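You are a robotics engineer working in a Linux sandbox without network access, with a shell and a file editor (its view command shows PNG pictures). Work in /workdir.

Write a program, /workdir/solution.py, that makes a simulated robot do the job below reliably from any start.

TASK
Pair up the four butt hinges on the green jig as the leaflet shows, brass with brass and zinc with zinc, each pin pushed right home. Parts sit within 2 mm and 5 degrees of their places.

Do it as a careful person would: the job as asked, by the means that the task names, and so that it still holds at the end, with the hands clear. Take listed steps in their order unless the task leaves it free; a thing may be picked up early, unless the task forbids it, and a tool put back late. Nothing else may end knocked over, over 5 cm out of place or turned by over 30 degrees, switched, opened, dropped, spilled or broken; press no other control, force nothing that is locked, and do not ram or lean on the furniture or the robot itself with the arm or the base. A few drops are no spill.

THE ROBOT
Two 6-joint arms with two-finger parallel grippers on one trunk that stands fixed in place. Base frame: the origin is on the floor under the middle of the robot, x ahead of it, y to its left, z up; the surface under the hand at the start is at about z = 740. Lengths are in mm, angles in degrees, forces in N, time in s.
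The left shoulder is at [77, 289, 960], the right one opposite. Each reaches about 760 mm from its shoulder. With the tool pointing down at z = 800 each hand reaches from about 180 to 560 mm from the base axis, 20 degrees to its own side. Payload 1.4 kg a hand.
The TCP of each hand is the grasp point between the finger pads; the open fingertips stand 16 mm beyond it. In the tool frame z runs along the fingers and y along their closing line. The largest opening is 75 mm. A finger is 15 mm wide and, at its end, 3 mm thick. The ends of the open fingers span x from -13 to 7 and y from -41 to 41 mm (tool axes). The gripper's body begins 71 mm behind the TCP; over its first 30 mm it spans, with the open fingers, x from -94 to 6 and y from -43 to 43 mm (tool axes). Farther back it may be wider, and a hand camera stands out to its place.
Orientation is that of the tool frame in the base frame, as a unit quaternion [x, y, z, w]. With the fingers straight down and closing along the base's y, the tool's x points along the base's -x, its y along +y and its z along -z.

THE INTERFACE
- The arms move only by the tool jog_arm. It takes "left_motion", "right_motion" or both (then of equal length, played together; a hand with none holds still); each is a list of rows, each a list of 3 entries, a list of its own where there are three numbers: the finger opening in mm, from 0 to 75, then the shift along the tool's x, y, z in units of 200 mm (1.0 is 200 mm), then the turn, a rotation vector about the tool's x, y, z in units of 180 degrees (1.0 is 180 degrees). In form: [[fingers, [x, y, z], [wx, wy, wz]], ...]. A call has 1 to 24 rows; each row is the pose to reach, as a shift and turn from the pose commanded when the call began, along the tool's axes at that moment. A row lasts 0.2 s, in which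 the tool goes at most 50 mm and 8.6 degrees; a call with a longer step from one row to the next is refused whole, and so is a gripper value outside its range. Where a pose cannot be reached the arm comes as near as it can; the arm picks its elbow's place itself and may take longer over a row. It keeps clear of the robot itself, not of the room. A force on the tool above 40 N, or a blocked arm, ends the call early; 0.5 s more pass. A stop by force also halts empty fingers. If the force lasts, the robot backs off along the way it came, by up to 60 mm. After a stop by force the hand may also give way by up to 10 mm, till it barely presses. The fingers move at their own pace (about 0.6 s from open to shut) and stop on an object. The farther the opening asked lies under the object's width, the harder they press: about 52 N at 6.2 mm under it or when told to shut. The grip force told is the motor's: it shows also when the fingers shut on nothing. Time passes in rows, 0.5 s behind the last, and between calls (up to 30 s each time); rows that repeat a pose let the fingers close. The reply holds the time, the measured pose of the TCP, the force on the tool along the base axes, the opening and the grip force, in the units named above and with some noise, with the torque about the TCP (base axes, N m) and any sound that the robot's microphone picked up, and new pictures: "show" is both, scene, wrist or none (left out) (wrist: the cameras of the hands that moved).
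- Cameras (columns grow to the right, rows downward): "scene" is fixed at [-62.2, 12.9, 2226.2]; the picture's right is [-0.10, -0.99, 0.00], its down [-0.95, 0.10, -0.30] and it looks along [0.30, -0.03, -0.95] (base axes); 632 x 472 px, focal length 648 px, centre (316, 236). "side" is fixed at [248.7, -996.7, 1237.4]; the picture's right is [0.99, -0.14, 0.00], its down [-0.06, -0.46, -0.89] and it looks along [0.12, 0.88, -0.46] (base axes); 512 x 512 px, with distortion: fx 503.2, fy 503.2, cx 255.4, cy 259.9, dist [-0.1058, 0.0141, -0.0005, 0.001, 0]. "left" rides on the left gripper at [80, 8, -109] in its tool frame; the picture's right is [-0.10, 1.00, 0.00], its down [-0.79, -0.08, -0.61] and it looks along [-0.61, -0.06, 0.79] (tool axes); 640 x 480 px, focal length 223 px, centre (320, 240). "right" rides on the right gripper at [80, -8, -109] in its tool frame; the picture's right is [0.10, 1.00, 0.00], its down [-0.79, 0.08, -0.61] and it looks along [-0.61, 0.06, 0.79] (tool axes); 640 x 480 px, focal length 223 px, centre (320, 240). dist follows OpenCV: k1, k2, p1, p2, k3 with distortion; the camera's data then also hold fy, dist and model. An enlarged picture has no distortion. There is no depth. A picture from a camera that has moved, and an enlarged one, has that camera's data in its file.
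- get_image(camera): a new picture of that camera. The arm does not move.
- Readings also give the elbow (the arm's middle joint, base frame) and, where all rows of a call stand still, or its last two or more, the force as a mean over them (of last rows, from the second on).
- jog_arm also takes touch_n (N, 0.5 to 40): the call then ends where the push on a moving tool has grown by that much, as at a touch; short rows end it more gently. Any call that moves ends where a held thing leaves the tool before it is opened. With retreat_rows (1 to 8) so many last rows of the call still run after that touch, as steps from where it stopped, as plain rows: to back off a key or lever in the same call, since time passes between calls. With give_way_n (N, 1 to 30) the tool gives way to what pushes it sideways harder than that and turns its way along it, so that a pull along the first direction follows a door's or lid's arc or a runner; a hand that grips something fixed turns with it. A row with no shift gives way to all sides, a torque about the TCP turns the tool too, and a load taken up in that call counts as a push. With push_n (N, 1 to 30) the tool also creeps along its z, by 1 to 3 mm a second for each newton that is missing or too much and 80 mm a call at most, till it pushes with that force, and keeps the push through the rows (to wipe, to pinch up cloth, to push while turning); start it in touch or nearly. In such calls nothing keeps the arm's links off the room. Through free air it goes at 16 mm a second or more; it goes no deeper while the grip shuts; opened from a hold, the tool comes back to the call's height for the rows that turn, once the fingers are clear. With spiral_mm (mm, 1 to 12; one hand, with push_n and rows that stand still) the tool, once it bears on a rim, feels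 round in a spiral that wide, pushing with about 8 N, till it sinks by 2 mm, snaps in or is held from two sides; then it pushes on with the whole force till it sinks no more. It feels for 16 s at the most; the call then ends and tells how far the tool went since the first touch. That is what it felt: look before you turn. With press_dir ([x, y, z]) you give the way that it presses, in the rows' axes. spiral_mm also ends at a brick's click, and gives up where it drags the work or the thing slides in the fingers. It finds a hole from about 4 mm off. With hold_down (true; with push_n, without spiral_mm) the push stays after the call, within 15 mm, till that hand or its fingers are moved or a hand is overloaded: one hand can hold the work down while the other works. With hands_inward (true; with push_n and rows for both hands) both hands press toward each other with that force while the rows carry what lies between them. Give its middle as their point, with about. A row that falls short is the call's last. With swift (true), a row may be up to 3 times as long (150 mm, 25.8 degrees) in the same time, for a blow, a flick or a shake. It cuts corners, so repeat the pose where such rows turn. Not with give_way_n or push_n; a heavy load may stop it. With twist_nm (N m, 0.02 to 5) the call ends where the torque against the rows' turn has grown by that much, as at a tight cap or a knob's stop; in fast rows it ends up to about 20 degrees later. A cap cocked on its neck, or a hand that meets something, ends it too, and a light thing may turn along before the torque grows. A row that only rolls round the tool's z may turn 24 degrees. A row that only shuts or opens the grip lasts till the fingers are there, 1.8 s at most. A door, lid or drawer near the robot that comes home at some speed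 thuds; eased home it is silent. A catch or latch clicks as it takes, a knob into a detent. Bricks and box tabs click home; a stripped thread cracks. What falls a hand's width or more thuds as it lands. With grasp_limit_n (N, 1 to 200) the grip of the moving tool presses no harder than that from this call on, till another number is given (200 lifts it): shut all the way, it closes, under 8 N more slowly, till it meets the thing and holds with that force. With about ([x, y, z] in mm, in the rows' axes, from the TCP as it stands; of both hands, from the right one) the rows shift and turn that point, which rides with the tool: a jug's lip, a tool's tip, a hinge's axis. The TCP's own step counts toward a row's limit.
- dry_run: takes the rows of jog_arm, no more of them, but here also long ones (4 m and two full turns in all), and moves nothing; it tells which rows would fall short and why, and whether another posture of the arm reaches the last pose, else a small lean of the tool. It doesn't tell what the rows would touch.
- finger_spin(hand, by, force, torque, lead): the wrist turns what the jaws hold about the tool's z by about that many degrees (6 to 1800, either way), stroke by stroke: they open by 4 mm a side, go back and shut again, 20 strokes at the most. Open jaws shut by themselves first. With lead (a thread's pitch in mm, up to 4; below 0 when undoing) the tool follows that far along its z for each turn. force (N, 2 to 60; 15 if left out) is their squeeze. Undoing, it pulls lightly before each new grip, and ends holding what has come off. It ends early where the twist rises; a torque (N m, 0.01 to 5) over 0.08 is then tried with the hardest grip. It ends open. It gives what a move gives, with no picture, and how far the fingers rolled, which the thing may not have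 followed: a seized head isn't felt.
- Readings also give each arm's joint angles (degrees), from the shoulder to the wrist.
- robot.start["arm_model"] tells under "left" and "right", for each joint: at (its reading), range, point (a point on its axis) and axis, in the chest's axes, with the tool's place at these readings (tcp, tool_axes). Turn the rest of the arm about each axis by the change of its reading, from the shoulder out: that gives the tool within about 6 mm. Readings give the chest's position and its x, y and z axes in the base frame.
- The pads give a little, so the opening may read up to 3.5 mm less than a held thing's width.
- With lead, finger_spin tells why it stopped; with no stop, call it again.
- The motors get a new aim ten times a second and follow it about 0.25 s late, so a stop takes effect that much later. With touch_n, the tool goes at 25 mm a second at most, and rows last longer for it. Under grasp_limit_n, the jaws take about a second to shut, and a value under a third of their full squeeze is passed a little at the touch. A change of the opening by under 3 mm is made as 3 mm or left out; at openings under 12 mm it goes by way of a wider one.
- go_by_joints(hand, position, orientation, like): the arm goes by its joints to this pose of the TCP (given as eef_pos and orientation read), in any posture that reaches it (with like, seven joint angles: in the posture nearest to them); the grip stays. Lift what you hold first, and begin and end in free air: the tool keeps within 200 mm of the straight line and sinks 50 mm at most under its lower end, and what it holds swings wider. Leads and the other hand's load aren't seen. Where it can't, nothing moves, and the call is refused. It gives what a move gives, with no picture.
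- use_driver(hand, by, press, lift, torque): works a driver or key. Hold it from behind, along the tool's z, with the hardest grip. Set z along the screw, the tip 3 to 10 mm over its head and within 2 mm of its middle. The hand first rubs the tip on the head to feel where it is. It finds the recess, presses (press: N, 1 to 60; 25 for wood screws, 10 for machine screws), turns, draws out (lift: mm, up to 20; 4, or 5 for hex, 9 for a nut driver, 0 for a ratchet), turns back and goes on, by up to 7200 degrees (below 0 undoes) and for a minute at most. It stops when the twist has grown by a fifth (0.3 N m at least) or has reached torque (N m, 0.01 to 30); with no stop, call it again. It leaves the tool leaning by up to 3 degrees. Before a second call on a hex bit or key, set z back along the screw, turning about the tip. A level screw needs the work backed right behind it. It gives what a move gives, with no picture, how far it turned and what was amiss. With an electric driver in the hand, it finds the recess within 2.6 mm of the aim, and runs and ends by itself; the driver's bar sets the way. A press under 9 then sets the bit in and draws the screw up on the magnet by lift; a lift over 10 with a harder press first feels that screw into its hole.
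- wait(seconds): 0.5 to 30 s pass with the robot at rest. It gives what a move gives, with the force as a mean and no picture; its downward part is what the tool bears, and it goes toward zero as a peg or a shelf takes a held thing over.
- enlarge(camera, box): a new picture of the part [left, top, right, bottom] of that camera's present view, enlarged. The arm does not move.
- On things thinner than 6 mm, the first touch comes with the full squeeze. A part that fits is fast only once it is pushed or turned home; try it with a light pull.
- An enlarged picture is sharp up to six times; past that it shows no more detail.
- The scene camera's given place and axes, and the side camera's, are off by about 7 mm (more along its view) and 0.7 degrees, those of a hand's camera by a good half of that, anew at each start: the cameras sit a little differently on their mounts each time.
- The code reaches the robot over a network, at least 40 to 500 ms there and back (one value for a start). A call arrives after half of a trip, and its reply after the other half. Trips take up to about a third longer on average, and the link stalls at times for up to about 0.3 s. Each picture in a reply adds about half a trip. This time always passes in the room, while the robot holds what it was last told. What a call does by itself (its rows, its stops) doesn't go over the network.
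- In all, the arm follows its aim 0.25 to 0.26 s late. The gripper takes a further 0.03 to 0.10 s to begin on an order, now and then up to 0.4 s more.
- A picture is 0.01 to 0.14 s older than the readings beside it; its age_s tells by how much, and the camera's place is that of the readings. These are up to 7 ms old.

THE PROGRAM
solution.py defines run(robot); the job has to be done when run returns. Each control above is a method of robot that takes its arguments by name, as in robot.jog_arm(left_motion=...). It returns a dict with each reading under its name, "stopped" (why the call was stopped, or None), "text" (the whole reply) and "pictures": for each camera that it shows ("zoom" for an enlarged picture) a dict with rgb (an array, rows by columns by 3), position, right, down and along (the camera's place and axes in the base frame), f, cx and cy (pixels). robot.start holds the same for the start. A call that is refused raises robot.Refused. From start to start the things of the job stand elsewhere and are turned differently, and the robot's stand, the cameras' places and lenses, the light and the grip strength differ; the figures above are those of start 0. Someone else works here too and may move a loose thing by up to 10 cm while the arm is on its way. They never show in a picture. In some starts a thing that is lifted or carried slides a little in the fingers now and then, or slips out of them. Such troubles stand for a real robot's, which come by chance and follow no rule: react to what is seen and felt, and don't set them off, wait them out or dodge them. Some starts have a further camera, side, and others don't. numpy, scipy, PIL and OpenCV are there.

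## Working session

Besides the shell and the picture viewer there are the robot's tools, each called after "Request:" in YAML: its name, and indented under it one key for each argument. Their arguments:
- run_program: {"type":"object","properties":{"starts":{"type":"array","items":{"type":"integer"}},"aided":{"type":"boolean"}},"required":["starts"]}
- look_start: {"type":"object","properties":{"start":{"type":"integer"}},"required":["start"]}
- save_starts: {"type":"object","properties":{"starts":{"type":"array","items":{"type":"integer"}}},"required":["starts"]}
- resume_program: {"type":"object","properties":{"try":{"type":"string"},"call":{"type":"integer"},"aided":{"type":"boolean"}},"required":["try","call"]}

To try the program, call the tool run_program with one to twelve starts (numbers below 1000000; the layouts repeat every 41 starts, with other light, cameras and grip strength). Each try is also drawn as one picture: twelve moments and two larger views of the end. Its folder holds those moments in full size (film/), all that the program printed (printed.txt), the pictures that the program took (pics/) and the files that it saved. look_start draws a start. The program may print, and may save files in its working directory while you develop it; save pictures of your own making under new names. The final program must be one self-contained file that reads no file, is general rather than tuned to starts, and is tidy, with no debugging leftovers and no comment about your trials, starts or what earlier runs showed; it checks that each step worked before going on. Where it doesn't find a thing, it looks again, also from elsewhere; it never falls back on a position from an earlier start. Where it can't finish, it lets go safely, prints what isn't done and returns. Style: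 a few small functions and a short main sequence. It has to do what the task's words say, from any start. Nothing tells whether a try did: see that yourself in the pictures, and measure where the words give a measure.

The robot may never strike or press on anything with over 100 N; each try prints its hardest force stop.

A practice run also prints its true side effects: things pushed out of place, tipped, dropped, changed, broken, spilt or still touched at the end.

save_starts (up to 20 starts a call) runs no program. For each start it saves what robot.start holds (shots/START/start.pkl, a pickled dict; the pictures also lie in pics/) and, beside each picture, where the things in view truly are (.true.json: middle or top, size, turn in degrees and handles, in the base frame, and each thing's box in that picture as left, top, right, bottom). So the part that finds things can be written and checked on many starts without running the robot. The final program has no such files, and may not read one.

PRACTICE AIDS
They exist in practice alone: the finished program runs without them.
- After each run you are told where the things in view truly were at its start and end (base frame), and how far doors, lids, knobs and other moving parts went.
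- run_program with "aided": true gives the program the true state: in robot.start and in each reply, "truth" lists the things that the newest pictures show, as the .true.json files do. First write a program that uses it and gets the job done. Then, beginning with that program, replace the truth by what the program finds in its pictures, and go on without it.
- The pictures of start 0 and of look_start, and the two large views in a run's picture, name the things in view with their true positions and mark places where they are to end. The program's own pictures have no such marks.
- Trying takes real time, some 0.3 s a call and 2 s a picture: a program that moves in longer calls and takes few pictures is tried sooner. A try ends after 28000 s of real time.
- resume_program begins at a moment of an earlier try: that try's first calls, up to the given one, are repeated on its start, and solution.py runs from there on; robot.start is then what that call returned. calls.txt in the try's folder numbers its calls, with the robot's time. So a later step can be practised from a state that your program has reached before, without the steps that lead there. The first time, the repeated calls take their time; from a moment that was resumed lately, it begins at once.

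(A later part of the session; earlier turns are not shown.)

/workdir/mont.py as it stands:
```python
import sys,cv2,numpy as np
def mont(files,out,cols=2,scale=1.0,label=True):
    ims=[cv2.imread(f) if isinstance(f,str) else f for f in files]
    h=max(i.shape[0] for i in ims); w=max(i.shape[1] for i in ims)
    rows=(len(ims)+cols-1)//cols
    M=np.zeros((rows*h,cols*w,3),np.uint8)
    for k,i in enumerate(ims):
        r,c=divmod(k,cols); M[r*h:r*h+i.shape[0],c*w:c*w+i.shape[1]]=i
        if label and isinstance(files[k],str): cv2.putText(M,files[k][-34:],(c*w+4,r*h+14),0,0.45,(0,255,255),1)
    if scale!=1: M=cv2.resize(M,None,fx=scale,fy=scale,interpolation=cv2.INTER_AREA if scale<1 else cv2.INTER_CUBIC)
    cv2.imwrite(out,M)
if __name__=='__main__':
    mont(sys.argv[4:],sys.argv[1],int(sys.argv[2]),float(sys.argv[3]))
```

```bash
cd /workdir && cat parts/c_arm.py parts/d_bench.py
```

```text
# ---------------------------------------------------------------- moving

JOINTS = [0, 1, 3, 4, 5, 6]                                   # the readings that belong to real joints
STIFFNESS = np.array([80, 80, 80, 15, 10, 10]) * 1000.0       # N mm per radian
FRICTION = np.radians([0.33, 0.9, 0.5, 0.35, 0.45, 0.5])      # how far each joint's aim leads before it slips
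MARGIN = np.radians([[5, -5], [8, -5], [24, -8], [5, -8], [15, -15], [8, -8]])
DOWN = frame(pitch=180)                                       # fingers down, closing along y


def between(a, b):
    """The poses that lead from a to b, in steps that are short enough for a row."""
    shift, turn = (inv(a) @ b)[:3, 3], np.radians(turn_of(inv(a) @ b))
    count = int(max(norm(shift) / 45, np.degrees(norm(turn)) / 8)) + 1
    return [a @ rigid(spin(share * turn), share * shift) for share in np.arange(1, count + 1) / count]


class Arm:
    """One arm. Its poses are the readings, corrected by the errors that its camera has seen."""

    def __init__(self, robot, side):
        self.robot, self.side, self.sign = robot, side, 1 if side == "left" else -1
        model, chest = robot.start["arm_model"][side], np.array(robot.start["chest position"])
        self.zero, self.limits = (np.radians(model[key])[JOINTS] for key in ("at", "range"))
        self.axes, self.pivots = np.array(model["axis"])[JOINTS], np.array(model["point"])[JOINTS] + chest
        self.axes /= norm(self.axes, axis=1, keepdims=True)
        self.tool = rigid(Rotation.from_matrix(np.array(model["tool_axes"]).T).as_matrix(), model["tcp"] + chest)
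        self.twist = np.zeros(3)        # how far the wrist's joints truly stand from their readings
        self.opening = 75.0
        self.read(robot.start)
        self.mount = inv(self.pose) @ camera_pose(robot.start["pictures"][side])
        self.aim, self.lead = self.joints, np.zeros(6)

    def forward(self, joints):
        """The tool's poses and Jacobians for rows of joint angles."""
        joints = np.atleast_2d(joints)
        pose, axes, pivots = np.tile(np.eye(4), (len(joints), 1, 1)), [], []
        for axis, pivot, angle in zip(self.axes, self.pivots, (joints - self.zero).T):
            axes.append(pose[:, :3, :3] @ axis)
            pivots.append(pose[:, :3, :3] @ pivot + pose[:, :3, 3])
            step = np.tile(np.eye(4), (len(joints), 1, 1))
            step[:, :3, :3] = spin(angle[:, None] * axis)
            step[:, :3, 3] = pivot - step[:, :3, :3] @ pivot
            pose = pose @ step
        pose = pose @ self.tool
        return pose, np.concatenate([np.cross(axes, pose[:, :3, 3] - pivots), axes], 2).transpose(1, 2, 0)

    def corrected(self, poses, jacobians):
        poses = poses.copy()
        poses[:, :3, :3] = spin(jacobians[:, 3:, 3:] @ self.twist) @ poses[:, :3, :3]
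        return poses

    def solve(self, goals, correct=True):
        """Joint angles for some poses, and which of the poses are within easy reach."""
        goals = np.reshape(goals, (-1, 4, 4))
        joints = np.tile(np.radians([0, 40, 85, 50, 90, 0]), (len(goals), 1))
        for _ in range(18):
            poses, jacobians = self.forward(joints)
            poses = self.corrected(poses, jacobians) if correct else poses
            turn = turn_of(goals[:, :3, :3] @ poses[:, :3, :3].transpose(0, 2, 1))
            miss = np.c_[goals[:, :3, 3] - poses[:, :3, 3], np.radians(turn)]
            step = np.linalg.solve(jacobians + 1e-6 * np.eye(6), miss[..., None])[..., 0]
            joints += step / np.maximum(1, np.abs(step).max(1, keepdims=True) / 0.5)
            joints[:, :5] = np.clip(joints[:, :5], *self.limits[:5].T)
            joints[:, 5] = (joints[:, 5] + np.pi) % (2 * np.pi) - np.pi
        low, high = (self.limits + MARGIN).T
        return joints, (norm(miss, axis=1) < 0.1) & ((joints > low) & (joints < high)).all(1)

    def read(self, reply):
        self.reply = reply
        read = rigid(Rotation.from_quat(reply[self.side + "_orientation"]).as_matrix(), reply[self.side + "_eef_pos"])
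        self.gap = reply[self.side + "_finger_gap"]
        self.joints = self.solve(read, correct=False)[0][0]
        self.pose = self.corrected(read[None], self.forward(self.joints)[1])[0]

    def true_up(self, turn):
        """Take in that the hand truly stands turned by this much; return the change of its pose."""
        before = self.pose
        self.twist += np.linalg.solve(self.forward(self.joints)[1][0, 3:, 3:], turn)
        self.read(self.reply)
        return self.pose @ inv(before)

    def play(self, aims, straighten=0.0):
        """Send the motors' aim through rows of joint angles; False if the arm was stopped."""
        path, goals = [self.forward(self.aim + self.lead)[0][0]], self.forward(aims)[0]
        goals[:, :3, 3] += straighten
        for goal in goals:
            path += between(path[-1], goal)
        for first in range(0, len(path) - 1, 24):
            steps = inv(path[first]) @ path[first + 1:first + 25]
            rows = [[self.opening, list(step[:3, 3] / 200), list(turn_of(step) / 180)] for step in steps]
            self.read(self.robot.jog_arm(**{self.side + "_motion": rows}))
            if self.reply["stopped"]:
                self.aim, self.lead = self.joints, np.zeros(6)
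                return False
        return True

    def skirt(self, points, ends):
        """Bend a path so that it comes no nearer to the shoulder than its ends are."""
        out, room = (points - self.pivots[0]) * (1, 1, 0), min(330, *norm((ends - self.pivots[0])[:, :2], axis=1))
        return points + out * np.maximum(0, room / norm(out, axis=1, keepdims=True) - 1)

    def move(self, goal, speed=40.0, force=(0, 0, 0)):
        """Go straight to a pose, at up to speed mm a row, and bear on what is there with a force."""
        end = self.solve(goal)[0][0]
        end = end + self.forward(end)[1][0, :3].T @ force / STIFFNESS
        lead = np.where(np.abs(end - self.aim) > FRICTION, np.sign(end - self.aim) * FRICTION, self.lead)
        ends = self.forward([self.aim, end])[0][:, :3, 3]
        count = int(max(norm(ends[1] - ends[0]) / speed, np.degrees(norm(end - self.aim)) / 5)) + 1
        share = np.arange(1, count + 1)[:, None] / count
        aims = self.aim + share * (end - self.aim)
        straighten = self.skirt(ends[0] + share * (ends[1] - ends[0]), ends) - self.forward(aims)[0][:, :3, 3]
        if self.play(aims + lead, straighten):
            self.aim, self.lead = end, lead

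    def approach(self, goal, way):
        """Come to a pose with each joint moving as it will when the tool goes on along a way.

        Friction then acts the same each time, so that a miss, once seen, can be taken out.
        """
        end = self.solve(goal)[0][0]
        rate = np.linalg.solve(self.forward(end)[1][0], np.r_[way, 0, 0, 0])
        lead = np.sign(rate + 0.0003) * FRICTION
        left = np.r_[1, np.linspace(1, 0, 8) ** 2][:, None]
        aims = end + lead - left * (2.5 * lead + np.sign(lead) * np.radians(0.9) + 5 * rate)
        if self.play(np.vstack([(self.aim + self.lead + aims[0]) / 2, aims])):
            self.aim, self.lead = self.joints, lead

    def nudge(self, force):
        """Bear a little more one way for a moment."""
        more = force @ self.forward(self.aim)[1][0, :3] / STIFFNESS
        self.play(self.aim + self.lead + np.outer([0.25, 0.5, 0.75, 1, 1, 0.5, 0], more))

    def rise(self, height, speed=15.0):
        self.move(frame(z=max(0.0, height - self.pose[2, 3])) @ self.pose, speed)

    def reach(self, goal, speed):
        """Move through free air, and make sure that the hand gets there."""
        for _ in range(2):
            self.move(goal, speed)
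            if self.reply["stopped"]:
                raise Trouble(self.reply["stopped"])
            if norm((self.pose - goal)[:3, 3]) < 25:
                return
            log("   STOP short", inv(goal) @ self.pose, self.reply["text"][:300])
            self.aim = self.joints
        raise Trouble("the hand does not get there")

    def travel(self, goal):
        """Go to a pose over the top of the things on the bench."""
        height = max(goal[2, 3], TABLE + 80)
        if self.pose[2, 3] < height - 15:
            self.rise(height)
        self.reach(frame(z=height - goal[2, 3]) @ goal, 30.0)
        if height > goal[2, 3]:
            self.reach(goal, 15.0)

    def grip(self, opening):
        self.opening = float(opening)
        self.play([self.aim + self.lead] * 3)

    def holds(self):
        return self.opening == 0 and 2 < self.gap < 18

    def park(self):
        self.aim = self.joints
        self.rise(TABLE + 130, 30)
        self.move(frame(150, 560 * self.sign, TABLE + 200, yaw=65 * self.sign) @ DOWN)

    def look(self, points):
        camera = self.pose @ self.mount
        return View(enlarged(self.robot, self.side, camera, points), camera, finger_shape(self.gap).at(self.pose))


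# ---------------------------------------------------------------- the bench

MIDDLE = {"two": frame(y=19.5), "one": frame(y=-19.5), "pin": frame(30), "rest": frame()}
LYING = {"two": frame(), "one": frame(), "pin": frame(z=7)}                            # on a flat top
HOME = {"two": frame(), "one": frame(), "pin": frame(-HALF_LENGTH, 0, KNUCKLE)}       # in a station's frame
TRUNK = Shape(solids=[block((-200, 172), (-440, 440), (TABLE, 870))])
Part = namedtuple("Part", "kind pose score")


class Bench:
    """What is known of the work: the jig, the parts that sit on it, and the loose ones."""

    def __init__(self, robot, span):
        self.robot, self.camera = robot, camera_pose(robot.start["pictures"]["scene"])
        self.fitted, self.loose = set(), []
        guess = frame(490, 0, TABLE + JIG_HEIGHT)
        view = self.look(guess, span + 30, span + 230)
        starts = view.search(JIG, guess, span, np.arange(-(span // 17), span // 17 + 1), 4, cell=2.0)
        self.jig, score = max((view.find(JIG, start, stray=LEVEL) for start in starts), key=lambda fit: fit[1])
        if score < 0.3:
            raise Trouble("the jig is not in sight")
        sight = (self.jig - self.camera)[:3, 3]
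        self.shift(sight * (TABLE + JIG_HEIGHT - self.jig[2, 3]) / sight[2])

    def shift(self, by):
        """Take in that the camera, and so the jig, truly stands this much off."""
        self.jig, self.camera = frame(*by) @ self.jig, frame(*by) @ self.camera

    def look(self, pose, dx, dy):
        return View(enlarged(self.robot, "scene", self.camera, patch(pose, dx, dy)), self.camera)

    def work(self):
        """The jig with the parts on it, in its own frame."""
        return sum((SHAPES[kind].at(station(number) @ HOME[kind]) for kind, number in self.fitted), JIG)

    def side(self, sign):
        return frame(self.jig[0, 3], self.jig[1, 3] + 270 * sign, TABLE)

    def survey(self, sign):
        """Find the leaves and the rest on one side of the bench."""
        view = self.look(self.side(sign), 290, 330)
        found = [part for kind in ("two", "one", "rest") for part in hunt(view, kind, self.side(sign), 330)]
        self.loose = distinct(part for part in found if part.score > (0.35 if part.kind == "rest" else 0.5)
                              and self.is_off_jig(centre(part), 0))
        return view

    def is_off_jig(self, spot, room):
        x, y = apply(inv(self.jig), spot[:3, 3])[:2]
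        return abs(x - 8) > 46 + room or abs(y) > 225 + room

    def is_free(self, spot):
        """Is there room to lay a leaf down here?"""
        return spot[0, 3] > 285 and self.is_off_jig(spot, 48) and all(
            apart(spot, centre(part)) > 92 + 20 * (part.kind == "rest") for part in self.loose)

    def strays(self, view, kind, spot, span, levels=(0,)):
        """Parts that have fallen near a spot: on the bench, or at a higher level on the jig."""
        homes = [self.jig @ station(number) @ HOME[kind] @ MIDDLE[kind] for done, number in self.fitted if done == kind]
        found = []
        for level in levels:
            parts = hunt(view, kind, frame(z=level) @ spot @ LYING[kind], span, range(0, 360, 5), 2.0, TILTED)
            found += [part for part in parts if self.is_off_jig(centre(part), 0) == (level == 0)]
        return [part for part in found if all(norm(offset(home, centre(part))[[0, 1, 5]]) > 12 for home in homes)]

    def obstacles(self, part):
        others = [SHAPES[other.kind].at(other.pose) for other in self.loose if apart(centre(other), centre(part)) > 50]
        return sum(others, self.work().at(self.jig))


def centre(part):
    return part.pose @ MIDDLE[part.kind]


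def hunt(view, kind, plane, span, yaws=range(0, 360, 6), cell=2.0, stray=FLAT):
    """What may be parts of one kind that lie on a plane."""
    starts = view.search(SHAPES[kind], plane, span, yaws, 6, cell=cell)
    return [Part(kind, *view.find(SHAPES[kind], start, stray=stray)) for start in starts]


def distinct(parts):
    """Of the parts that would lie in the same place, the one that fits best."""
    kept = []
    for part in sorted(parts, key=lambda part: -part.score):
        room = {"pin": 20, "rest": 60}.get(part.kind, 40)
        if all(apart(centre(part), centre(other)) > max(room, 60 * (other.kind == "rest")) for other in kept):
            kept.append(part)
    return kept


def calibrate(arm, bench, height):
    """Over the jig, learn where the hand's camera sits and how the hand truly stands."""
    spot = station(1.5 - 1.5 * arm.sign)
    arm.opening = 60.0
    arm.travel(bench.jig @ spot @ frame(-25, 0, height, pitch=-20) @ DOWN)
    view = arm.look(apply(arm.pose, list(product((-30, 10), (-48, 48), (-25, 20)))))
    view.screen = NOTHING
    starts = [arm.pose @ frame(*shift) for shift in product((-10, -5, 0, 5, 10), (-7, 0, 7), (-8, 0, 8))]
    fingers, score = view.best(finger_shape(arm.gap), starts, SHIFTED)
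    log("fingers", inv(arm.pose) @ fingers, score, view=view, items=[(finger_shape(arm.gap), fingers)])
    if score > 0.35:
        arm.mount = inv(fingers) @ arm.pose @ arm.mount
    view = arm.look(patch(bench.jig @ spot @ frame(y=-30 * arm.sign), 70, 120))
    guesses = [bench.jig @ spot @ frame(0, 0, 0, 0, *lean) @ inv(spot) for lean in product((0, -3, 3), repeat=2)]
    starts = [start for guess in guesses for start in view.search(JIG, guess, 45, range(-6, 7, 2), 3, cell=1.5)]
    seen, score = view.best(JIG, starts, reaches=WIDE)
    log("jig", seen, score, view=view, items=[(JIG, seen)])
    if score < 0.5:
        raise Trouble(f"the {arm.side} hand does not see the jig")
    arm.jig = arm.true_up(np.radians(turn_of(bench.jig @ inv(seen)))) @ seen
    arm.park()


# ---------------------------------------------------------------- planning a grasp

OPEN = 28.0                 # the fingers' opening round a knuckle or a pin's head
HAND = np.array([(x, side * y, z) for side in (1, -1) for x, y, z in (
    (6, 17, 16), (-7, 17, 16), (6, 20, 3), (-17, 18, 3), (6, 22, -10), (-27, 20, -10), (6, 30, -28), (-45, 24, -28),
    (6, 40, -45), (-62, 30, -45), (12, 48, -62), (-94, 48, -62), (75, 20, -100), (105, 20, -115))])


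def grasps(kind):
    """Ways to hold a part, as the tool's poses in its frame, and how awkward each is."""
    poses, costs = [], []
    spots = {"two": (24, -25), "one": (0,), "pin": (0,)}[kind]
    for spot, flip, tilt, roll in product(spots, (0, 180), range(-10, 45, 5), (0, 6, -6, 12, -12)):
        depth = 5.5 if kind == "pin" else KNUCKLE - PLATE - 8.5 * abs(np.sin(np.radians(roll)))
        inset = (depth - 6 * np.sin(np.radians(abs(tilt)))) / np.cos(np.radians(tilt))
        axis = frame(tilt / 6 - 12) if kind == "pin" else frame(spot, 0, KNUCKLE)
        poses.append(axis @ frame(roll=roll) @ frame(yaw=flip, pitch=-tilt) @ DOWN @ frame(z=inset - FINGERTIP))
        costs.append(((tilt - 15) / 12) ** 2 + (roll / 5) ** 2 + (spot * (flip - 90) > 0))
    return np.array(poses), np.array(costs)


def strain(arm, tools, obstacles=NOTHING):
    """How hard it is to come down to each of the tool's poses; infinite where it can't be done."""
    joints, low = arm.solve(tools)
    high = arm.solve(frame(z=45) @ tools)[1]
    points = np.einsum("nij,kj->nki", tools[:, :3, :3], HAND) + tools[:, None, :3, 3]
    stretch = (np.maximum(0, 58 - np.degrees(joints[:, 2])) / 13) ** 2
    touches = obstacles.contains(points, 2.0).sum(1) + obstacles.contains(points, -2.0).sum(1)
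    return np.where(low & high & ~TRUNK.contains(points, 3.0).any(1), stretch + 20 * touches, np.inf)


def plan(arm, bench, part, goals):
    """The best grasp for taking a part to its goals, and where to lay it down on the way, if anywhere."""
    holds, costs = grasps(part.kind)
    obstacles = bench.obstacles(part)
    taking = costs + strain(arm, part.pose @ holds, obstacles)
    fitting = np.max([strain(arm, goal @ holds) for goal in goals], 0)
    direct = taking + fitting
    best = (direct.min(), holds[direct.argmin()], None)
    if best[0] > (30 if part.kind == "pin" else 5) + (costs + fitting).min():
        first, second = np.argsort(taking)[:12], np.argsort(costs + fitting)[:12]
        spots = [frame(*centre(part)[:2, 3], TABLE)] + [
            frame(bench.jig[0, 3] + x, bench.jig[1, 3] + y * arm.sign, TABLE)
            for x in (-100, -140, -180, -50, 0) for y in range(80, 460, 40)]
        spots = [spot for spot in spots if bench.is_free(spot)]
        for spot in sorted(spots, key=lambda spot: apart(spot, centre(part)))[:14]:
            lying = LYING[part.kind] @ inv(MIDDLE[part.kind])
            lays = np.array([spot @ frame(yaw=yaw) @ lying for yaw in range(0, 360, 20)])
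            tools = (lays[:, None] @ holds[np.r_[first, second]]).reshape(-1, 4, 4)
            both = strain(arm, tools, obstacles).reshape(len(lays), 2, -1) + (taking[first], (costs + fitting)[second])
            total = both.min(2).sum(1) + 3 + apart(spot, centre(part)) / 100
            total += [(yaw_of(lay) / 120) ** 2 for lay in lays]
            if total.min() < best[0]:
                best = (total.min(), holds[first[both[total.argmin(), 0].argmin()]], lays[total.argmin()])
    if not np.isfinite(best[0]):
        raise Trouble("there is no way to grasp it")
    log("plan", best)
    return best[1:]
```

```bash
cd /workdir && cat parts/e_job.py; cat dbg.py
```

```text
# ---------------------------------------------------------------- handling the parts

# For each part: where it waits before its home, which point has to hit, and how far that may be off.
ENTRY = {"two": (frame(z=10), frame(y=36), (1.1, 1.1, 3, 2, 2, 1.2)),
         "one": (frame(z=18), frame(), (0.7, 1.1, 3, 2, 2, 1.2)),
         "pin": (frame(-PIN_LENGTH - 6), frame(PIN_LENGTH), (5, 1.2, 1.2, 180, 1.5, 1.5))}
SEATED = (1.2, 1.2, 1.5, 3, 3, 1.5)
METALS = ("brass", "brass", "zinc", "zinc")
NAMES = {"two": "two-knuckle leaf", "one": "one-knuckle leaf", "pin": "pin"}


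def locate(arm, kind, guess, span):
    """Find a loose part with the hand's camera, also if it leans on something."""
    view, fits = arm.look(patch(guess @ MIDDLE[kind], 42 + span, 32 + span)), []
    turns = [(0, 0, 0), (0, 20, 0), (0, -20, 0)] + ([(180, 0, 0)] if kind == "pin" else [(0, 0, 20), (0, 0, -20)])
    for rise, turn in product((0, 14, -12, 28), turns):
        start = frame(z=rise) @ guess @ MIDDLE[kind] @ frame(0, 0, 0, *turn) @ inv(MIDDLE[kind])
        fits.append(view.find(SHAPES[kind], start, span, (-6, -3, 0, 3, 6)))
        if fits[-1][1] > 0.67:
            break
    pose, score = max(fits, key=lambda fit: fit[1])
    log("locate", pose, score, len(fits), view=view, items=[(SHAPES[kind], pose)])
    if score < 0.58:
        raise Trouble("it is not where it was")
    return pose


def pick(arm, kind, pose, hold):
    """Take a part with this grasp and lift it; return its pose in the hand."""
    arm.approach(frame(z=18) @ pose @ hold, (0, 0, -1))
    pose = locate(arm, kind, pose, 6)
    arm.move(pose @ hold, 4.0, force=(0, 0, 0 if kind == "pin" else -0.7))
    log("down", inv(pose @ hold) @ arm.pose)
    arm.grip(0)
    log("gripped", arm.gap, inv(pose @ hold) @ arm.pose)
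    arm.taken = arm.pose
    arm.move(frame(z=60) @ pose @ hold, 8.0)
    return in_hand(arm, kind, inv(hold))


def in_hand(arm, kind, held, view=None):
    """The pose of the held part in the hand."""
    if not arm.holds():
        raise Trouble("it is not in the fingers")
    guess = arm.pose @ held
    view = view or arm.look(patch(guess @ MIDDLE[kind], 50, 40))
    pose, score = view.find(SHAPES[kind], guess, 5, (-3, 0, 3))
    log("held", inv(guess) @ pose, score, view=view, items=[(SHAPES[kind], pose)])
    if score < 0.35:
        raise Trouble("it does not sit right in the fingers")
    return inv(arm.pose) @ pose


def look_at_station(arm, kind, number):
    spot = arm.jig @ station(number)
    area = patch(spot @ frame(y=-40 * arm.sign), 55, 110) if kind == "pin" else patch(spot, 55, 85)
    return arm.look(np.vstack([area, patch(arm.pose @ frame(z=10), 20, 20)]))


def find_home(arm, bench, view, kind, number, pose, span=0):
    """Find the jig in a view that shows a part at this pose; return the part's home."""
    screen = SHAPES[kind].at(pose)
    jig, score = view.find(bench.work(), arm.jig, span, screen=screen)
    log("home", inv(jig @ station(number) @ HOME[kind]) @ pose, score, jig, view=view, items=[(bench.work(), jig, screen), (SHAPES[kind], pose)])
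    if score < 0.3:
        raise Trouble("the hand does not see the jig")
    arm.jig = jig
    return jig @ station(number) @ HOME[kind]


def observe(arm, bench, kind, number, held, span=0):
    """From one picture: the part's home, and its pose in the hand."""
    view = look_at_station(arm, kind, number)
    held = in_hand(arm, kind, held, view)
    return find_home(arm, bench, view, kind, number, arm.pose @ held, span), held


def inspect(arm, bench, kind, number):
    """From above a station: a part's home, and where the part lies that was left there."""
    view, guess = look_at_station(arm, kind, number), arm.jig @ station(number) @ HOME[kind]
    home = find_home(arm, bench, view, kind, number, guess, 6)
    if kind == "pin":
        screen = bench.work().at(arm.jig)
        pose, score = view.best(SHAPES[kind], [home @ frame(-x) for x in range(0, 72, 3)], AXIAL, screen)
    else:
        screen = NOTHING
        pose, score = view.find(SHAPES[kind], home, 8, (-6, -3, 0, 3, 6))
    log("inspect", inv(home) @ pose, score, view=view, items=[(SHAPES[kind], pose, screen)])
    if score < 0.35:
        raise Trouble("it is not at its station")
    return home, pose


def steer(arm, bench, kind, number, held):
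    """Bring the held part, by sight, to just before the place where it has to slip in."""
    before, nose, allowed = ENTRY[kind]
    home, way = arm.jig @ station(number) @ HOME[kind], -before[:3, 3] / norm(before[:3, 3])
    for room in (7, 0, 0, 0, 0, 0, 0):
        arm.approach(home @ before @ frame(*-room * way) @ inv(held), way)
        home, held = observe(arm, bench, kind, number, held, 10)
        if not room and (offset(home @ before @ nose, arm.pose @ held @ nose) < allowed).all():
            break
    return home, held


def let_go(arm):
    arm.grip(OPEN - 4)
    arm.move(frame(z=45) @ arm.pose, 10.0)


def lay_down(arm, kind, held, pose):
    arm.travel(frame(z=30) @ pose @ inv(held))
    arm.move(pose @ inv(in_hand(arm, kind, held)), 4.0, force=(0, 0, -3.0))
    let_go(arm)


def lower(arm, bench, kind, number, held):
    """Lower a leaf, and jog it where it catches just beside its place; True if it has gone right down."""
    home, held = steer(arm, bench, kind, number, held)
    arm.move(home @ inv(held), 3.0, force=(0, 0, -1.5))
    for force in (2, 3.5, 0):
        home, held = observe(arm, bench, kind, number, held)
        if (offset(home, arm.pose @ held) < SEATED).all():
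            return True
        miss = (home - arm.pose @ held)[:3, 3] * (1, 1, 0)
        if not force or norm(miss) > 2:
            break
        arm.nudge(force * miss / norm(miss))
    arm.move(home @ frame(z=20) @ inv(held), 4.0)
    return False


def seat_leaf(arm, bench, kind, number, held):
    """Set a leaf on its pegs."""
    arm.travel(arm.jig @ station(number) @ frame(z=40) @ inv(held))
    if not any(lower(arm, bench, kind, number, held) for _ in range(7)):
        raise Trouble("it does not go onto its pegs")
    let_go(arm)
    if not (offset(*inspect(arm, bench, kind, number)) < SEATED).all():
        raise Trouble("it does not lie flat on its pegs")


def seat_pin(arm, bench, kind, number, held):
    """Start a pin in its bore and push it home."""
    started, tip, clear = frame(13 - PIN_LENGTH), frame(PIN_LENGTH), frame(-PIN_LENGTH - 18)
    arm.travel(arm.jig @ station(number) @ HOME[kind] @ clear @ inv(held))
    for _ in range(4):
        home, held = steer(arm, bench, kind, number, held)
        arm.move(home @ started @ inv(held), 3.0)
        with suppress(Trouble):
            if arm.holds():
                home, held = observe(arm, bench, kind, number, held)
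            if not arm.holds() or (offset(home @ started @ tip, arm.pose @ held @ tip)[:3] < (8, 3.5, 3.5)).all():
                break
        arm.move(home @ clear @ inv(held), 5.0)
    else:
        raise Trouble("it does not find the bore")
    push_home(arm, bench, number, home, held)


def push_home(arm, bench, number, home, held):
    """Push a pin that has started in its bore, till its head is seen against the knuckle."""
    for depth in (-42, -20):
        if arm.holds():
            arm.move(home @ frame(depth) @ inv(held), 4.0, force=(0, 0, -0.5))
            with suppress(Trouble):
                home = find_home(arm, bench, look_at_station(arm, "pin", number), "pin", number, arm.pose @ held)
    for force in (6, 8, 10):
        for push in (force, 3):
            if arm.holds():
                arm.move(home @ inv(held), 4.0, force=(push, 0, -0.5))
        let_go(arm)
        home, pose = inspect(arm, bench, "pin", number)
        if offset(home, pose)[0] < 1.0:
            return
        arm.approach(frame(z=18) @ pose @ inv(held), (0, 0, -1))
        arm.move(pose @ inv(held), 4.0)
        arm.grip(0)
    let_go(arm)
    print(f"Not done: the pin of station {number + 1} is in its bore, but not right home")


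def sightings(arm, bench, kind, survey):
    """Views in which to seek a part, the likeliest first, and what each of them seems to show."""
    yield survey, [part for part in bench.loose if part.kind == kind]
    for rest in (part for part in bench.loose if (part.kind, kind) == ("rest", "pin")):
        view = bench.look(rest.pose, 70, 70)
        yield view, hunt(view, kind, rest.pose @ frame(z=REST_HEIGHT), 60, (-4, 0, 4, 176, 180, 184), 1.0)
    spots = [frame(x, y * arm.sign, TABLE) for y in (250, 50, 450) for x in (340, 520, 700)]
    for spot in spots:
        view = bench.look(spot, 140, 140)
        yield view, bench.strays(view, kind, spot, 110)
    for spot in spots:
        if arm.solve(frame(z=170) @ spot @ DOWN)[1][0]:
            arm.opening = 75.0
            arm.travel(frame(z=170) @ spot @ DOWN)
            view = arm.look(patch(spot, 140, 140))
            yield view, bench.strays(view, kind, spot, 110)


def candidates(arm, bench, kind, metal, surveys):
    """Where a part may lie: first of all where one has turned up since the first survey."""
    if len(surveys) > 1:
        parts = bench.strays(surveys[-1].since(surveys[0]), kind, bench.side(arm.sign), 330, (0, JIG_HEIGHT + 4))
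        log("strays", *[(part.pose, part.score) for part in distinct(parts)], view=surveys[-1], items=[(SHAPES[kind], part.pose) for part in distinct(parts)[:1]])
        yield from (part for part in distinct(parts)[:1] if part.score > 0.3)
    for view, parts in sightings(arm, bench, kind, surveys[-1]):
        log("parts", *[(part.pose, part.score, view.metal(SHAPES[kind], part.pose)) for part in distinct(parts) if part.score > 0.3], view=view, items=[(SHAPES[kind], part.pose) for part in distinct(parts) if part.score > 0.3])
        parts = [part for part in distinct(parts) if part.score > 0.5 and view.metal(SHAPES[kind], part.pose) == metal]
        yield from sorted(parts, key=lambda part: apart(part.pose, bench.jig))


def fetch(arm, bench, part, home):
    """Take a part so that it can go to its home, if need be by way of a better place on the bench."""
    bench.loose = [other for other in bench.loose if other.kind == "rest" or apart(centre(other), centre(part)) > 30]
    for _ in range(5):
        hold, lay = plan(arm, bench, part, [home, home @ ENTRY[part.kind][0]])
        arm.opening = OPEN
        arm.travel(frame(z=45) @ part.pose @ hold)
        pose = locate(arm, part.kind, part.pose, 22)
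        if offset(part.pose, pose)[[2, 4, 5] if part.kind == "pin" else [2, 3, 4, 5]].max() < 10:
            held = pick(arm, part.kind, pose, hold)
            if lay is None:
                return held
            lay_down(arm, part.kind, held, pose := lay)
        part = part._replace(pose=pose)
    raise Trouble("there is no good way to grasp it")


def withdraw(arm):
    """Put back what the hand still holds, and take the hand out of the way."""
    if arm.holds():
        arm.rise(TABLE + 80)
        arm.move(frame(z=60) @ arm.taken, 20.0)
        arm.move(arm.taken, 6.0, force=(0, 0, -1.0))
    if arm.opening == 0:
        let_go(arm)
    arm.park()


def fit_part(arm, bench, kind, number):
    """Bring one part to its place on the jig, trying again where a step does not work."""
    surveys, tried = [], []
    for _ in range(8):
        try:
            log("=====", kind, number)
            surveys.append(bench.survey(arm.sign))
            log("survey", *[(part.kind, part.pose, round(part.score, 2)) for part in bench.loose], view=surveys[-1], items=[(SHAPES[part.kind], part.pose) for part in bench.loose])
            part = next((part for part in candidates(arm, bench, kind, METALS[number], surveys)
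                         if sum(apart(centre(part), spot) < 10 for spot in tried) < 3), None)
            if part is None:
                return
            tried.append(centre(part))
            held = fetch(arm, bench, part, arm.jig @ station(number) @ HOME[kind])
            (seat_pin if kind == "pin" else seat_leaf)(arm, bench, kind, number, held)
            bench.fitted.add((kind, number))
            return
        except (Trouble, arm.robot.Refused) as trouble:
            print(f"station {number + 1}, {METALS[number]} {NAMES[kind]}: {trouble}")
        finally:
            withdraw(arm)


def prepare(robot, arms):
    """Clear the view, find the jig, and let each hand learn its own errors."""
    for span, height in ((170, 60), (170, 80), (260, 70)):
        try:
            for arm in arms:
                arm.park()
            bench = Bench(robot, span)
            for arm in arms:
                calibrate(arm, bench, height)
            if apart(bench.jig, Bench(robot, span).jig) > 5:
                raise Trouble("the jig has moved")
            bench.shift(((arms[0].jig + arms[1].jig) / 2 - bench.jig)[:3, 3])
            return bench
        except Trouble as trouble:
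            print(trouble)
    return None


def run(robot):
    arms = [Arm(robot, "left"), Arm(robot, "right")]
    bench = prepare(robot, arms)
    if bench is None:
        return print("Not done: any of the hinges")
    stations = [0, 1, 2, 3]
    for kind in ("two", "one", "pin"):
        for number in stations:
            fit_part(arms[number // 2], bench, kind, number)
            log("state", arms, bench)
        stations = [number for number in stations if (kind, number) in bench.fitted]
    for kind, number in product(NAMES, range(4)):
        if (kind, number) not in bench.fitted:
            print(f"Not done: the {METALS[number]} {NAMES[kind]} of station {number + 1}")
import sys,pickle,json,numpy as np,cv2
import core
from core import *
np.set_printoptions(precision=1,suppress=True,linewidth=200)
def P(p): 
    e=Rotation.from_matrix(p[:3,:3]).as_euler('ZYX',degrees=True)
    return '(%.1f %.1f %.1f|y%.1f p%.1f r%.1f)'%(*p[:3,3],*e)
def draw(v,items,scale=1):
    im=v.rgb[...,::-1].copy()
    if scale!=1: im=cv2.resize(im,None,fx=scale,fy=scale,interpolation=cv2.INTER_CUBIC)
    cols=[(0,0,255),(255,0,255),(255,255,0),(0,255,0),(0,255,255)]
    for k,(shape,pose,screen) in enumerate(items):
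        e=v.visible(shape,pose,screen)
        for p in v.pixels(pose,e[:,:3]): cv2.circle(im,tuple(int(round(c)) for c in (p+.5)*scale-.5),1,cols[k%5],-1)
    return im
def truth(s,name):
    return [t for t in json.load(open(f'/workdir/shots/{s%41}/pics/000_scene.true.json'))['things'] if name in t['name']]
import time,os
STATE={'n':0,'t0':time.time(),'robot':None,'pics':True,'keep':True}
def fmt(x):
    if isinstance(x,np.ndarray) and x.shape==(4,4): return P(x)
    if isinstance(x,(tuple,list)): return '['+' '.join(fmt(y) for y in x)+']'
    if isinstance(x,(float,np.floating)): return '%.2f'%x
    return str(x)
def log(name,*a,view=None,items=()):
    tag=''
    if name=='=====': STATE['part']=a
    if name=='state':
        r=STATE['robot']; save_state(*a,r,'state%d.pkl'%r.n); return
    if view is not None:
        STATE['n']+=1; tag='#%d'%STATE['n']
        items=[(i[0],i[1],i[2] if len(i)>2 else NOTHING) for i in items]
        if STATE['pics']: cv2.imwrite('v%03d.jpg'%STATE['n'],draw(view,items))
        if STATE['keep']: pickle.dump((name,cv2.imencode('.png',view.rgb)[1],view.lens,view.pose,view.screen,items),open('v%03d.pkl'%STATE['n'],'wb'))
    r=STATE['robot']
    print('%4.0f c%d'%(r.t,r.n) if r else '',name,tag,*[fmt(x) for x in a])
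def loadview(f):
    name,png,lens,pose,screen,items=pickle.load(open(f,'rb'))
    v=View(dict(rgb=cv2.imdecode(png,-1),f=lens[0,0],cx=lens[0,2]+.5,cy=lens[1,2]+.5),pose,screen); return name,v,items
core.log=log
class Spy:
    def __init__(s,robot): s.r=robot; s.t=0; s.n=0; STATE['robot']=s; sys.stdout=open('out.txt','w',buffering=1)
    def __getattr__(s,k):
        v=getattr(s.r,k)
        if k in('start','Refused'): return v
        def f(**kw):
            if k=='jog_arm' and STATE.get('slip') and (r:=STATE['slip'](s,kw)): return r
            r=v(**kw); s.n+=1; s.t=r.get('time_s',s.t) or s.t
            if r.get('stopped'): print('   STOP',r['stopped'])
            return r
        return f
def loadpic(f):
    d=json.load(open(f[:-4]+'.json')); d['rgb']=cv2.imread(f)[...,::-1].copy(); return d
def save_state(arms,bench,robot,name='state.pkl'):
    pickle.dump(([(a.mount,a.twist,a.jig,a.aim,a.lead,a.opening) for a in arms],bench.jig,bench.camera,robot.start,bench.fitted,robot.n),open(name,'wb'))
def restore(robot,f):
    A,jig,cam,start,*more=pickle.load(open(f,'rb'))
    now=robot.start; robot.start=start
    arms=[Arm(robot,s) for s in('left','right')]
    for a,st in zip(arms,A):
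        a.mount,a.twist,a.jig,a.aim,a.lead=st[:5]; a.opening=st[5] if len(st)>5 else 24.; a.read(now if 'left_eef_pos' in now else robot.wait(seconds=.5))
    b=Bench.__new__(Bench); b.robot,b.camera,b.jig,b.loose,b.lost=robot,cam,jig,[],None
    b.fitted=more[0] if more else set(product(('two','one'),range(4)))
    return arms,b
def fake_slips(seed,which=None,ncalls=(1,2,2,2,3,4)):
    """dev only: open the fingers once per part at a random moment of carrying"""
    rng=np.random.default_rng(seed); S=dict(done=set(),left=None)
    def hook(s,kw):
        key=next(iter(kw)); rows=kw[key]; part=STATE.get('part')
        if rows[0][0]!=0: S['left']=None; return
        if part in S['done'] or (which and part not in which) or max(np.abs(r[1]).max() for r in rows)<.01: return
        if S['left'] is None: S['left']=rng.choice(ncalls)
        S['left']-=1
        if S['left']>0: return
        S['done'].add(part); k=int(rng.integers(len(rows)//3,len(rows))); rows=rows[:min(k+1,18)]
        r=s.r.jog_arm(**{key:rows+[[22.]+rows[-1][1:]]*3+[[0.]+rows[-1][1:]]*3}); s.n+=1
        print('   FAKE SLIP at',r[key[:-6]+'eef_pos']); r=dict(r); r['stopped']='fake slip'; return r
    STATE['slip']=hook
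```

```bash
cd /workdir && ls -t *.py | head -20 && cat z21.py 2>/dev/null; cat z22.py 2>/dev/null; cat tips.py; cat ed.py; cat summ.py; ls runs | tail -30
```

```text
z20.py
z19.py
tips.py
core.py
solution.py
z18.py
ed.py
z17.py
z16.py
z15.py
z14.py
z13.py
z12.py
z11.py
z10.py
dbg.py
slides.py
z9.py
desc.py
z8.py
import glob,re,sys,numpy as np
for pat in sys.argv[1:]:
  for d in sorted(glob.glob('runs/%s*'%pat)):
    ev={}; kind=None
    for l in open(d+'/out.txt'):
        w=l.split()
        if len(w)<4: continue
        if w[2]=='=====': kind,n=w[3],w[4]
        if w[2]=='plan' and kind=='pin': ev.setdefault(n,[]).append('<'+re.search(r'p-?\d+',l[l.index('('):]).group(0)+'>')
        if w[2]=='home' and kind=='pin':
            x,y,z,yaw,p,r=[float(x) for x in re.findall(r'-?\d+\.\d',l[l.index('('):l.index(')')])]
            if x<-10: ev.setdefault(n,[]).append('%.0f:%.1f,%.1f'%(x,y+1.31*yaw,z-1.31*p))
    for n in ev: print(d[10:],n,*ev[n])
V,A,B,J,G=('parts/%s.py'%n for n in('b_vision','c_arm','d_bench','e_job','a_geometry'))
def sub(p,a,b):
    s=open(p).read(); assert s.count(a)==1,(p,a,s.count(a)); open(p,'w').write(s.replace(a,b))
import sys,glob,re
for d in sorted(glob.glob('runs/%s*'%sys.argv[1])):
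    L=open(d+'/out.txt').read().split('\n'); print('##',d,[l for l in L if l.startswith('real')])
    cur=None; out=[]; mins={}
    for l in L:
        w=l.split()
        if len(w)>2 and w[1].startswith('c') and w[1][1:].isdigit():
            k=w[2]
            if k=='=====': cur=dict(name=w[3]+w[4],c=w[1],n=0,p=0,ins=''); out.append(cur)
            sc=re.search(r'\) (\d\.\d\d)',l)
            if sc and k in('locate','held','home','inspect','fingers','jig'): mins[k]=min(mins.get(k,(9,'')),(float(sc.group(1)),w[3]))
            if cur and k=='home': cur['n']+=1
            if cur and k=='gripped': cur['p']+=1
            if cur and k=='inspect' and 'pin' in cur['name']: cur['ins']+=' x'+w[4][1:]
        elif l.strip() and not l.startswith('real'): out.append(l.strip()[:200])
    s=''
    for o in out: s+=('%s:%s/%d%s%s '%(o['name'],o['c'],o['n'],'*'*(o['p']-1) if o['p'] else '-',o['ins']) if isinstance(o,dict) else '\n   !! '+o+'\n')
    print(s); print('   min',{k:'%.2f%s'%v for k,v in mins.items()})
008_start6
008_start7
008_start8
008_start9
009_start0
010_start0
011_start0
012_start0
013_start4
013_start9
014_start0
014_start9
015_start0
016_start0
017_start1
017_start2
017_start4
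017_start9
018_start1
018_start3
019_start10
019_start11
019_start12
019_start13
019_start5
019_start6
019_start7
019_start8
020_start11
021_start11
```

```bash
cd /workdir && cat z20.py; cat z19.py; python3 tips.py 017 019
```

```text
from dbg import *
from mont import mont
import glob
ims=[]
for d in sorted(glob.glob('runs/%s*'%sys.argv[1])):
    part=None
    for l in open(d+'/out.txt'):
        w=l.split()
        if len(w)<4: continue
        if w[2]=='=====': part=(w[3],int(w[4]))
        if w[2]=='inspect' and part[0]=='pin':
            _,v,it=loadview(d+'/v%03d.pkl'%int(w[3][1:])); _,pose,screen=it[0]
            im=draw(v,it,3); c=v.pixels(pose,[[-5,0,0]])[0]*3; im=cv2.getRectSubPix(im,(300,300),tuple(map(float,c)))
            cv2.putText(im,'%s/%d %s %s'%(d[14:],part[1],w[4][1:],w[-1]),(3,290),0,.8,(0,255,0),2); ims.append(im)
mont(ims,'m.png',7,.74)
from dbg import *
import glob
d='runs/019_start12'
prev=loadview(d+'/v175.pkl'); print(prev[0])
L=[l.split() for l in open(d+'/out.txt')]
H=[int(w[3][1:]) for w in L if len(w)>3 and w[2]=='home']
good=[h for h in H if h<177]
# last estimate of the left arm before #177
for l in open(d+'/out.txt'):
    if '=====' in l or ' inspect' in l: print(l.rstrip()[:70]) if 'pin 0' in l or 'pin 1' in l else 0
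last=max(good); g0=loadview(d+'/v%03d.pkl'%last)[2][0][1]; print(last,P(g0))
for n in [h for h in H if 177<=h<=197]:
    _,v,it=loadview(d+'/v%03d.pkl'%n); work,jig,screen=it[0]; out=[]
    for g in (g0,jig):
        t=time.time()
        a=v.find(work,g,10,screen=screen)
        b=v.best(work,[g]+v.search(work,g,20,(-3,0,3),3,screen,1.5),screen=screen,reaches=WIDE)
        out.append('%.2f %.2f %s %.1fs'%(a[1],b[1],P(b[0]),time.time()-t))
    print(n,*out)
tart1 0 <p15> -90:1.3,-1.3 -81:-0.4,-0.7 -60:0.6,0.8 -43:0.3,-0.1 -20:0.5,-0.0
tart2 0 <p39> -92:0.5,0.8 -81:0.9,-1.0 -63:0.3,2.1 -41:0.2,1.1 -21:0.4,0.8
tart2 1 <p40> -91:-3.6,-5.2 -84:0.6,0.2 -62:0.6,1.5 -42:-0.2,0.9 -18:-0.3,0.4
tart2 2 <p15> -92:-3.6,-1.4 -81:-0.2,0.5 -61:0.0,0.9 -41:0.1,0.4 -20:-0.2,0.2
tart2 3 <p15> -94:0.6,1.5 -80:2.8,-1.1 -82:0.0,0.2 -62:-0.3,0.9 -40:-0.5,0.9 -21:-0.5,0.7
tart4 0 <p15> -90:3.1,-1.4 -81:-0.3,0.0 -64:-0.1,0.2 -43:0.1,-0.0 -21:-0.2,-0.1
tart4 1 <p15> -88:3.1,-0.8 -82:-0.1,-0.4 -62:-0.4,-0.2 -43:0.0,-0.4 -20:0.1,-0.5
tart4 2 <p15> -90:-3.2,0.1 -80:0.9,-0.2 -77:-0.9,-2.5 -88:-0.2,-1.2 -81:-0.5,0.9 -77:0.0,-3.4 -87:-1.1,-0.1 -81:0.5,-0.0 -65:-0.6,1.8 -41:0.1,1.4 -20:0.0,1.1
tart4 3 <p15> -94:1.0,-1.3 -82:0.8,0.2 -62:0.1,1.0 -41:-0.5,0.3 -22:-0.3,0.0
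tart9 0 <p20> -92:-3.8,1.2 -81:0.9,0.0 -62:0.1,0.4 -43:-0.3,0.2 -20:-0.1,0.1
tart9 1 <p20> -89:-1.6,0.0 -81:-1.4,0.9 -82:0.6,-0.4 -61:-0.3,0.1 -41:0.1,-0.3 -20:-0.2,-0.8
tart9 2 <p25> -90:-1.7,-2.5 -81:1.4,0.8 -81:-0.5,-0.3 -62:0.2,0.6 -41:0.1,-0.0 -21:-0.3,-0.4
tart9 3 <p25> -90:0.9,-2.1 -82:0.6,0.5 -61:-0.2,1.5 -41:0.0,1.0 -20:-0.0,0.8
tart10 0 <p10> -91:-0.7,-0.9 -81:-0.0,0.3 -61:1.2,0.7 -41:0.3,0.0 -21:0.6,0.0
tart10 1 <p10> -92:1.3,-2.7 -79:-0.8,-1.3 -63:0.2,0.7 -41:0.4,0.3 -19:0.1,0.4 <p10> <p10> <p10> <p10> <p10> <p10> <p10>
tart10 2 <p10> -94:1.7,-3.6 -80:-0.0,0.8 -61:0.4,0.9 -41:-0.2,0.4 -19:-0.2,0.4
tart10 3 <p15> -90:-0.3,-0.4 -82:0.3,1.3 -80:0.1,-0.3 -77:-0.3,-4.1 -88:-1.5,0.9 -81:1.9,-0.4 -82:-0.3,-1.0 -61:-0.6,1.0 -41:-0.3,1.0 -21:-0.3,0.8
tart11 0 <p15> -91:1.1,-2.0 -82:-1.2,1.3 -79:0.0,-0.4 -62:0.0,0.7 -42:0.2,0.4 -20:0.8,0.4
tart11 1 <p15> -89:-1.3,-0.4 -80:0.7,-2.2 -83:-0.8,1.8 -79:0.2,-1.3 -81:0.0,-0.3 -62:0.7,1.0 -39:-0.0,0.4 -20:-0.0,0.1
tart11 2 <p30> -95:0.7,-2.2 -82:-1.0,-0.2 -77:0.6,-3.1 -87:-0.2,0.8 -81:0.7,-0.5 -61:-0.7,0.7 -42:-0.3,0.5 -20:-0.3,0.5
tart11 3 <p20> -91:-1.5,0.7 -80:-0.5,0.8 -78:0.8,-3.3 -87:1.7,0.6 -81:-1.9,-1.9 -80:1.2,1.8 -82:0.3,-0.1 -78:-0.7,-2.9 -88:-1.5,0.8 -81:0.3,-1.5 -81:-0.2,0.1 -62:0.1,1.1 -40:0.1,0.8 -19:0.1,0.5
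tart12 0 <p5> <p5> -83:-0.2,-11.3 -83:-0.9,-0.1 -64:0.6,1.1 -42:-0.3,-0.1 -22:-0.1,0.3
tart12 1 <p5> -76:10.9,-24.7 -85:0.2,-2.9 -76:1.0,0.3 -76:0.1,0.1 -64:-0.7,0.1 -88:-5.6,3.4 -72:1.0,-6.6 -83:0.6,4.5 -84:-1.1,-2.2 -82:-0.7,2.4 -82:-0.1,-0.0 -75:-2.8,5.2 -88:1.4,-2.5 -81:0.6,0.1 -63:-0.2,0.8 -44:-0.3,0.3 -22:-0.3,0.8
tart12 2 <p10> -87:-5.4,-1.3 -81:-0.8,1.7 -82:0.2,0.2 -76:-0.3,-3.6 -86:-1.4,-0.8 -81:-0.5,1.2 -81:0.9,-0.6 -76:0.4,-4.4 -88:-2.1,-1.0 -81:-0.7,1.6 -81:0.7,-1.0 -65:-0.4,1.4 -42:-0.6,1.6 -21:-0.4,1.1
tart12 3 <p10> -94:2.3,-0.6 -78:1.0,0.8 -69:0.0,1.0 -42:-0.3,0.5 -21:-0.2,0.5
tart13 0 <p15> -88:1.5,0.1 -81:0.1,0.7 -63:-0.2,0.3 -43:-0.4,-0.4 -22:-0.3,-0.5
tart13 1 <p15> -87:2.0,-1.9 -81:-0.9,-0.7 -62:0.2,0.2 -42:0.4,0.1 -21:0.2,-0.4
tart13 2 <p20> -92:-0.2,0.3 -80:0.7,-0.3 -62:-0.2,0.8 -42:-0.0,0.6 -21:-0.3,0.5
tart13 3 <p25> -92:-0.7,-0.7 -80:0.0,0.5 -64:0.1,0.2 -44:-0.3,0.3 -21:-0.4,0.1
tart5 0 <p20> -92:-4.0,1.6 -80:0.3,-0.8 -64:-0.4,0.2 -44:-0.1,-0.4 -22:-0.1,-0.6
tart5 1 <p30> -92:3.5,-4.1 -80:0.9,0.2 -62:0.0,-0.1 -44:-0.6,-0.3 -21:-0.1,-0.4
tart5 2 <p15> -90:-0.9,-3.6 -82:-1.0,-0.8 -61:0.1,0.7 -41:0.2,0.4 -20:0.2,0.4
tart5 3 <p15> -90:-1.5,0.2 -81:1.4,-0.4 -81:-0.1,-1.2 -81:-0.0,1.3 -81:-0.6,-0.7 -63:0.3,0.3 -42:0.0,0.2 -20:0.3,0.1
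tart6 0 <p10> -88:1.6,-1.9 -82:-0.3,-0.9 -63:0.3,0.4 -42:0.1,0.2 -21:0.3,-0.1
tart6 1 <p15> -90:0.0,-0.1 -81:1.3,0.5 -79:-0.3,-0.5 -63:0.0,0.5 -43:-0.4,0.1 -22:-0.7,-0.3
tart6 2 <p10> -90:-3.0,-2.8 -82:0.4,3.0 -82:-0.4,-2.3 -80:0.1,1.3 -82:0.3,1.1 -77:-1.0,-0.9 -86:-0.4,-0.4 -81:1.2,-4.6 -84:-1.4,4.0 -79:0.3,-2.2 -82:-0.5,1.7 -81:0.6,-2.4 -80:-0.1,1.9 -66:-0.4,2.7 -45:-0.0,1.7 -23:-0.0,1.2
tart6 3 <p10> -91:2.3,-3.7 -81:-0.1,1.8 -81:0.5,0.9 -77:-0.2,-0.1 -87:-0.4,-1.3 -81:0.9,-2.6 -83:-1.1,3.7 -79:1.0,-3.1 -83:-0.2,0.4 -76:-1.1,0.3 -87:-0.4,-0.9 -80:-0.2,1.0 -75:-1.0,0.6 -87:0.1,-2.5 -81:-0.1,1.4 -81:-0.0,-0.2 -62:0.6,-0.2 -44:0.2,-0.2 -23:0.1,-0.2
tart7 0 <p15> -93:-2.7,1.2 -79:-0.5,0.8 -61:0.0,0.3 -42:0.4,-0.2 -20:0.4,-0.3
tart7 1 <p15> -84:7.7,2.1 -81:0.2,-0.7 -61:-0.2,0.9 -41:-0.2,0.2 -21:0.3,0.1
tart7 2 <p15> -88:-3.4,-0.6 -81:0.2,0.1 -77:-0.8,-2.2 -86:-1.5,-2.6 -83:-0.8,1.6 -80:0.5,-0.2 -77:-0.4,-2.4 -87:-1.3,-1.2 -82:0.5,0.6 -77:0.5,-2.9 -87:-1.9,-0.7 -81:-0.2,0.9 -77:0.1,-2.4 <p20> <p15> -86:-2.3,-2.7 -82:-0.0,1.0 -77:0.5,-2.9 -85:-0.5,0.3 -82:-0.2,-0.2 -62:-0.3,1.4 -41:-0.2,1.3 -20:-0.2,1.2
tart7 3 <p15> -83:-0.7,1.4 -81:0.8,0.1 -77:-0.5,-3.5 -87:-0.9,0.5 -80:0.7,-1.0 -77:-1.2,-3.3 -88:-0.3,0.6 -80:-1.4,-1.7 -81:0.4,0.2 -62:0.4,1.1 -41:-0.2,0.5 -20:0.0,0.5
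```

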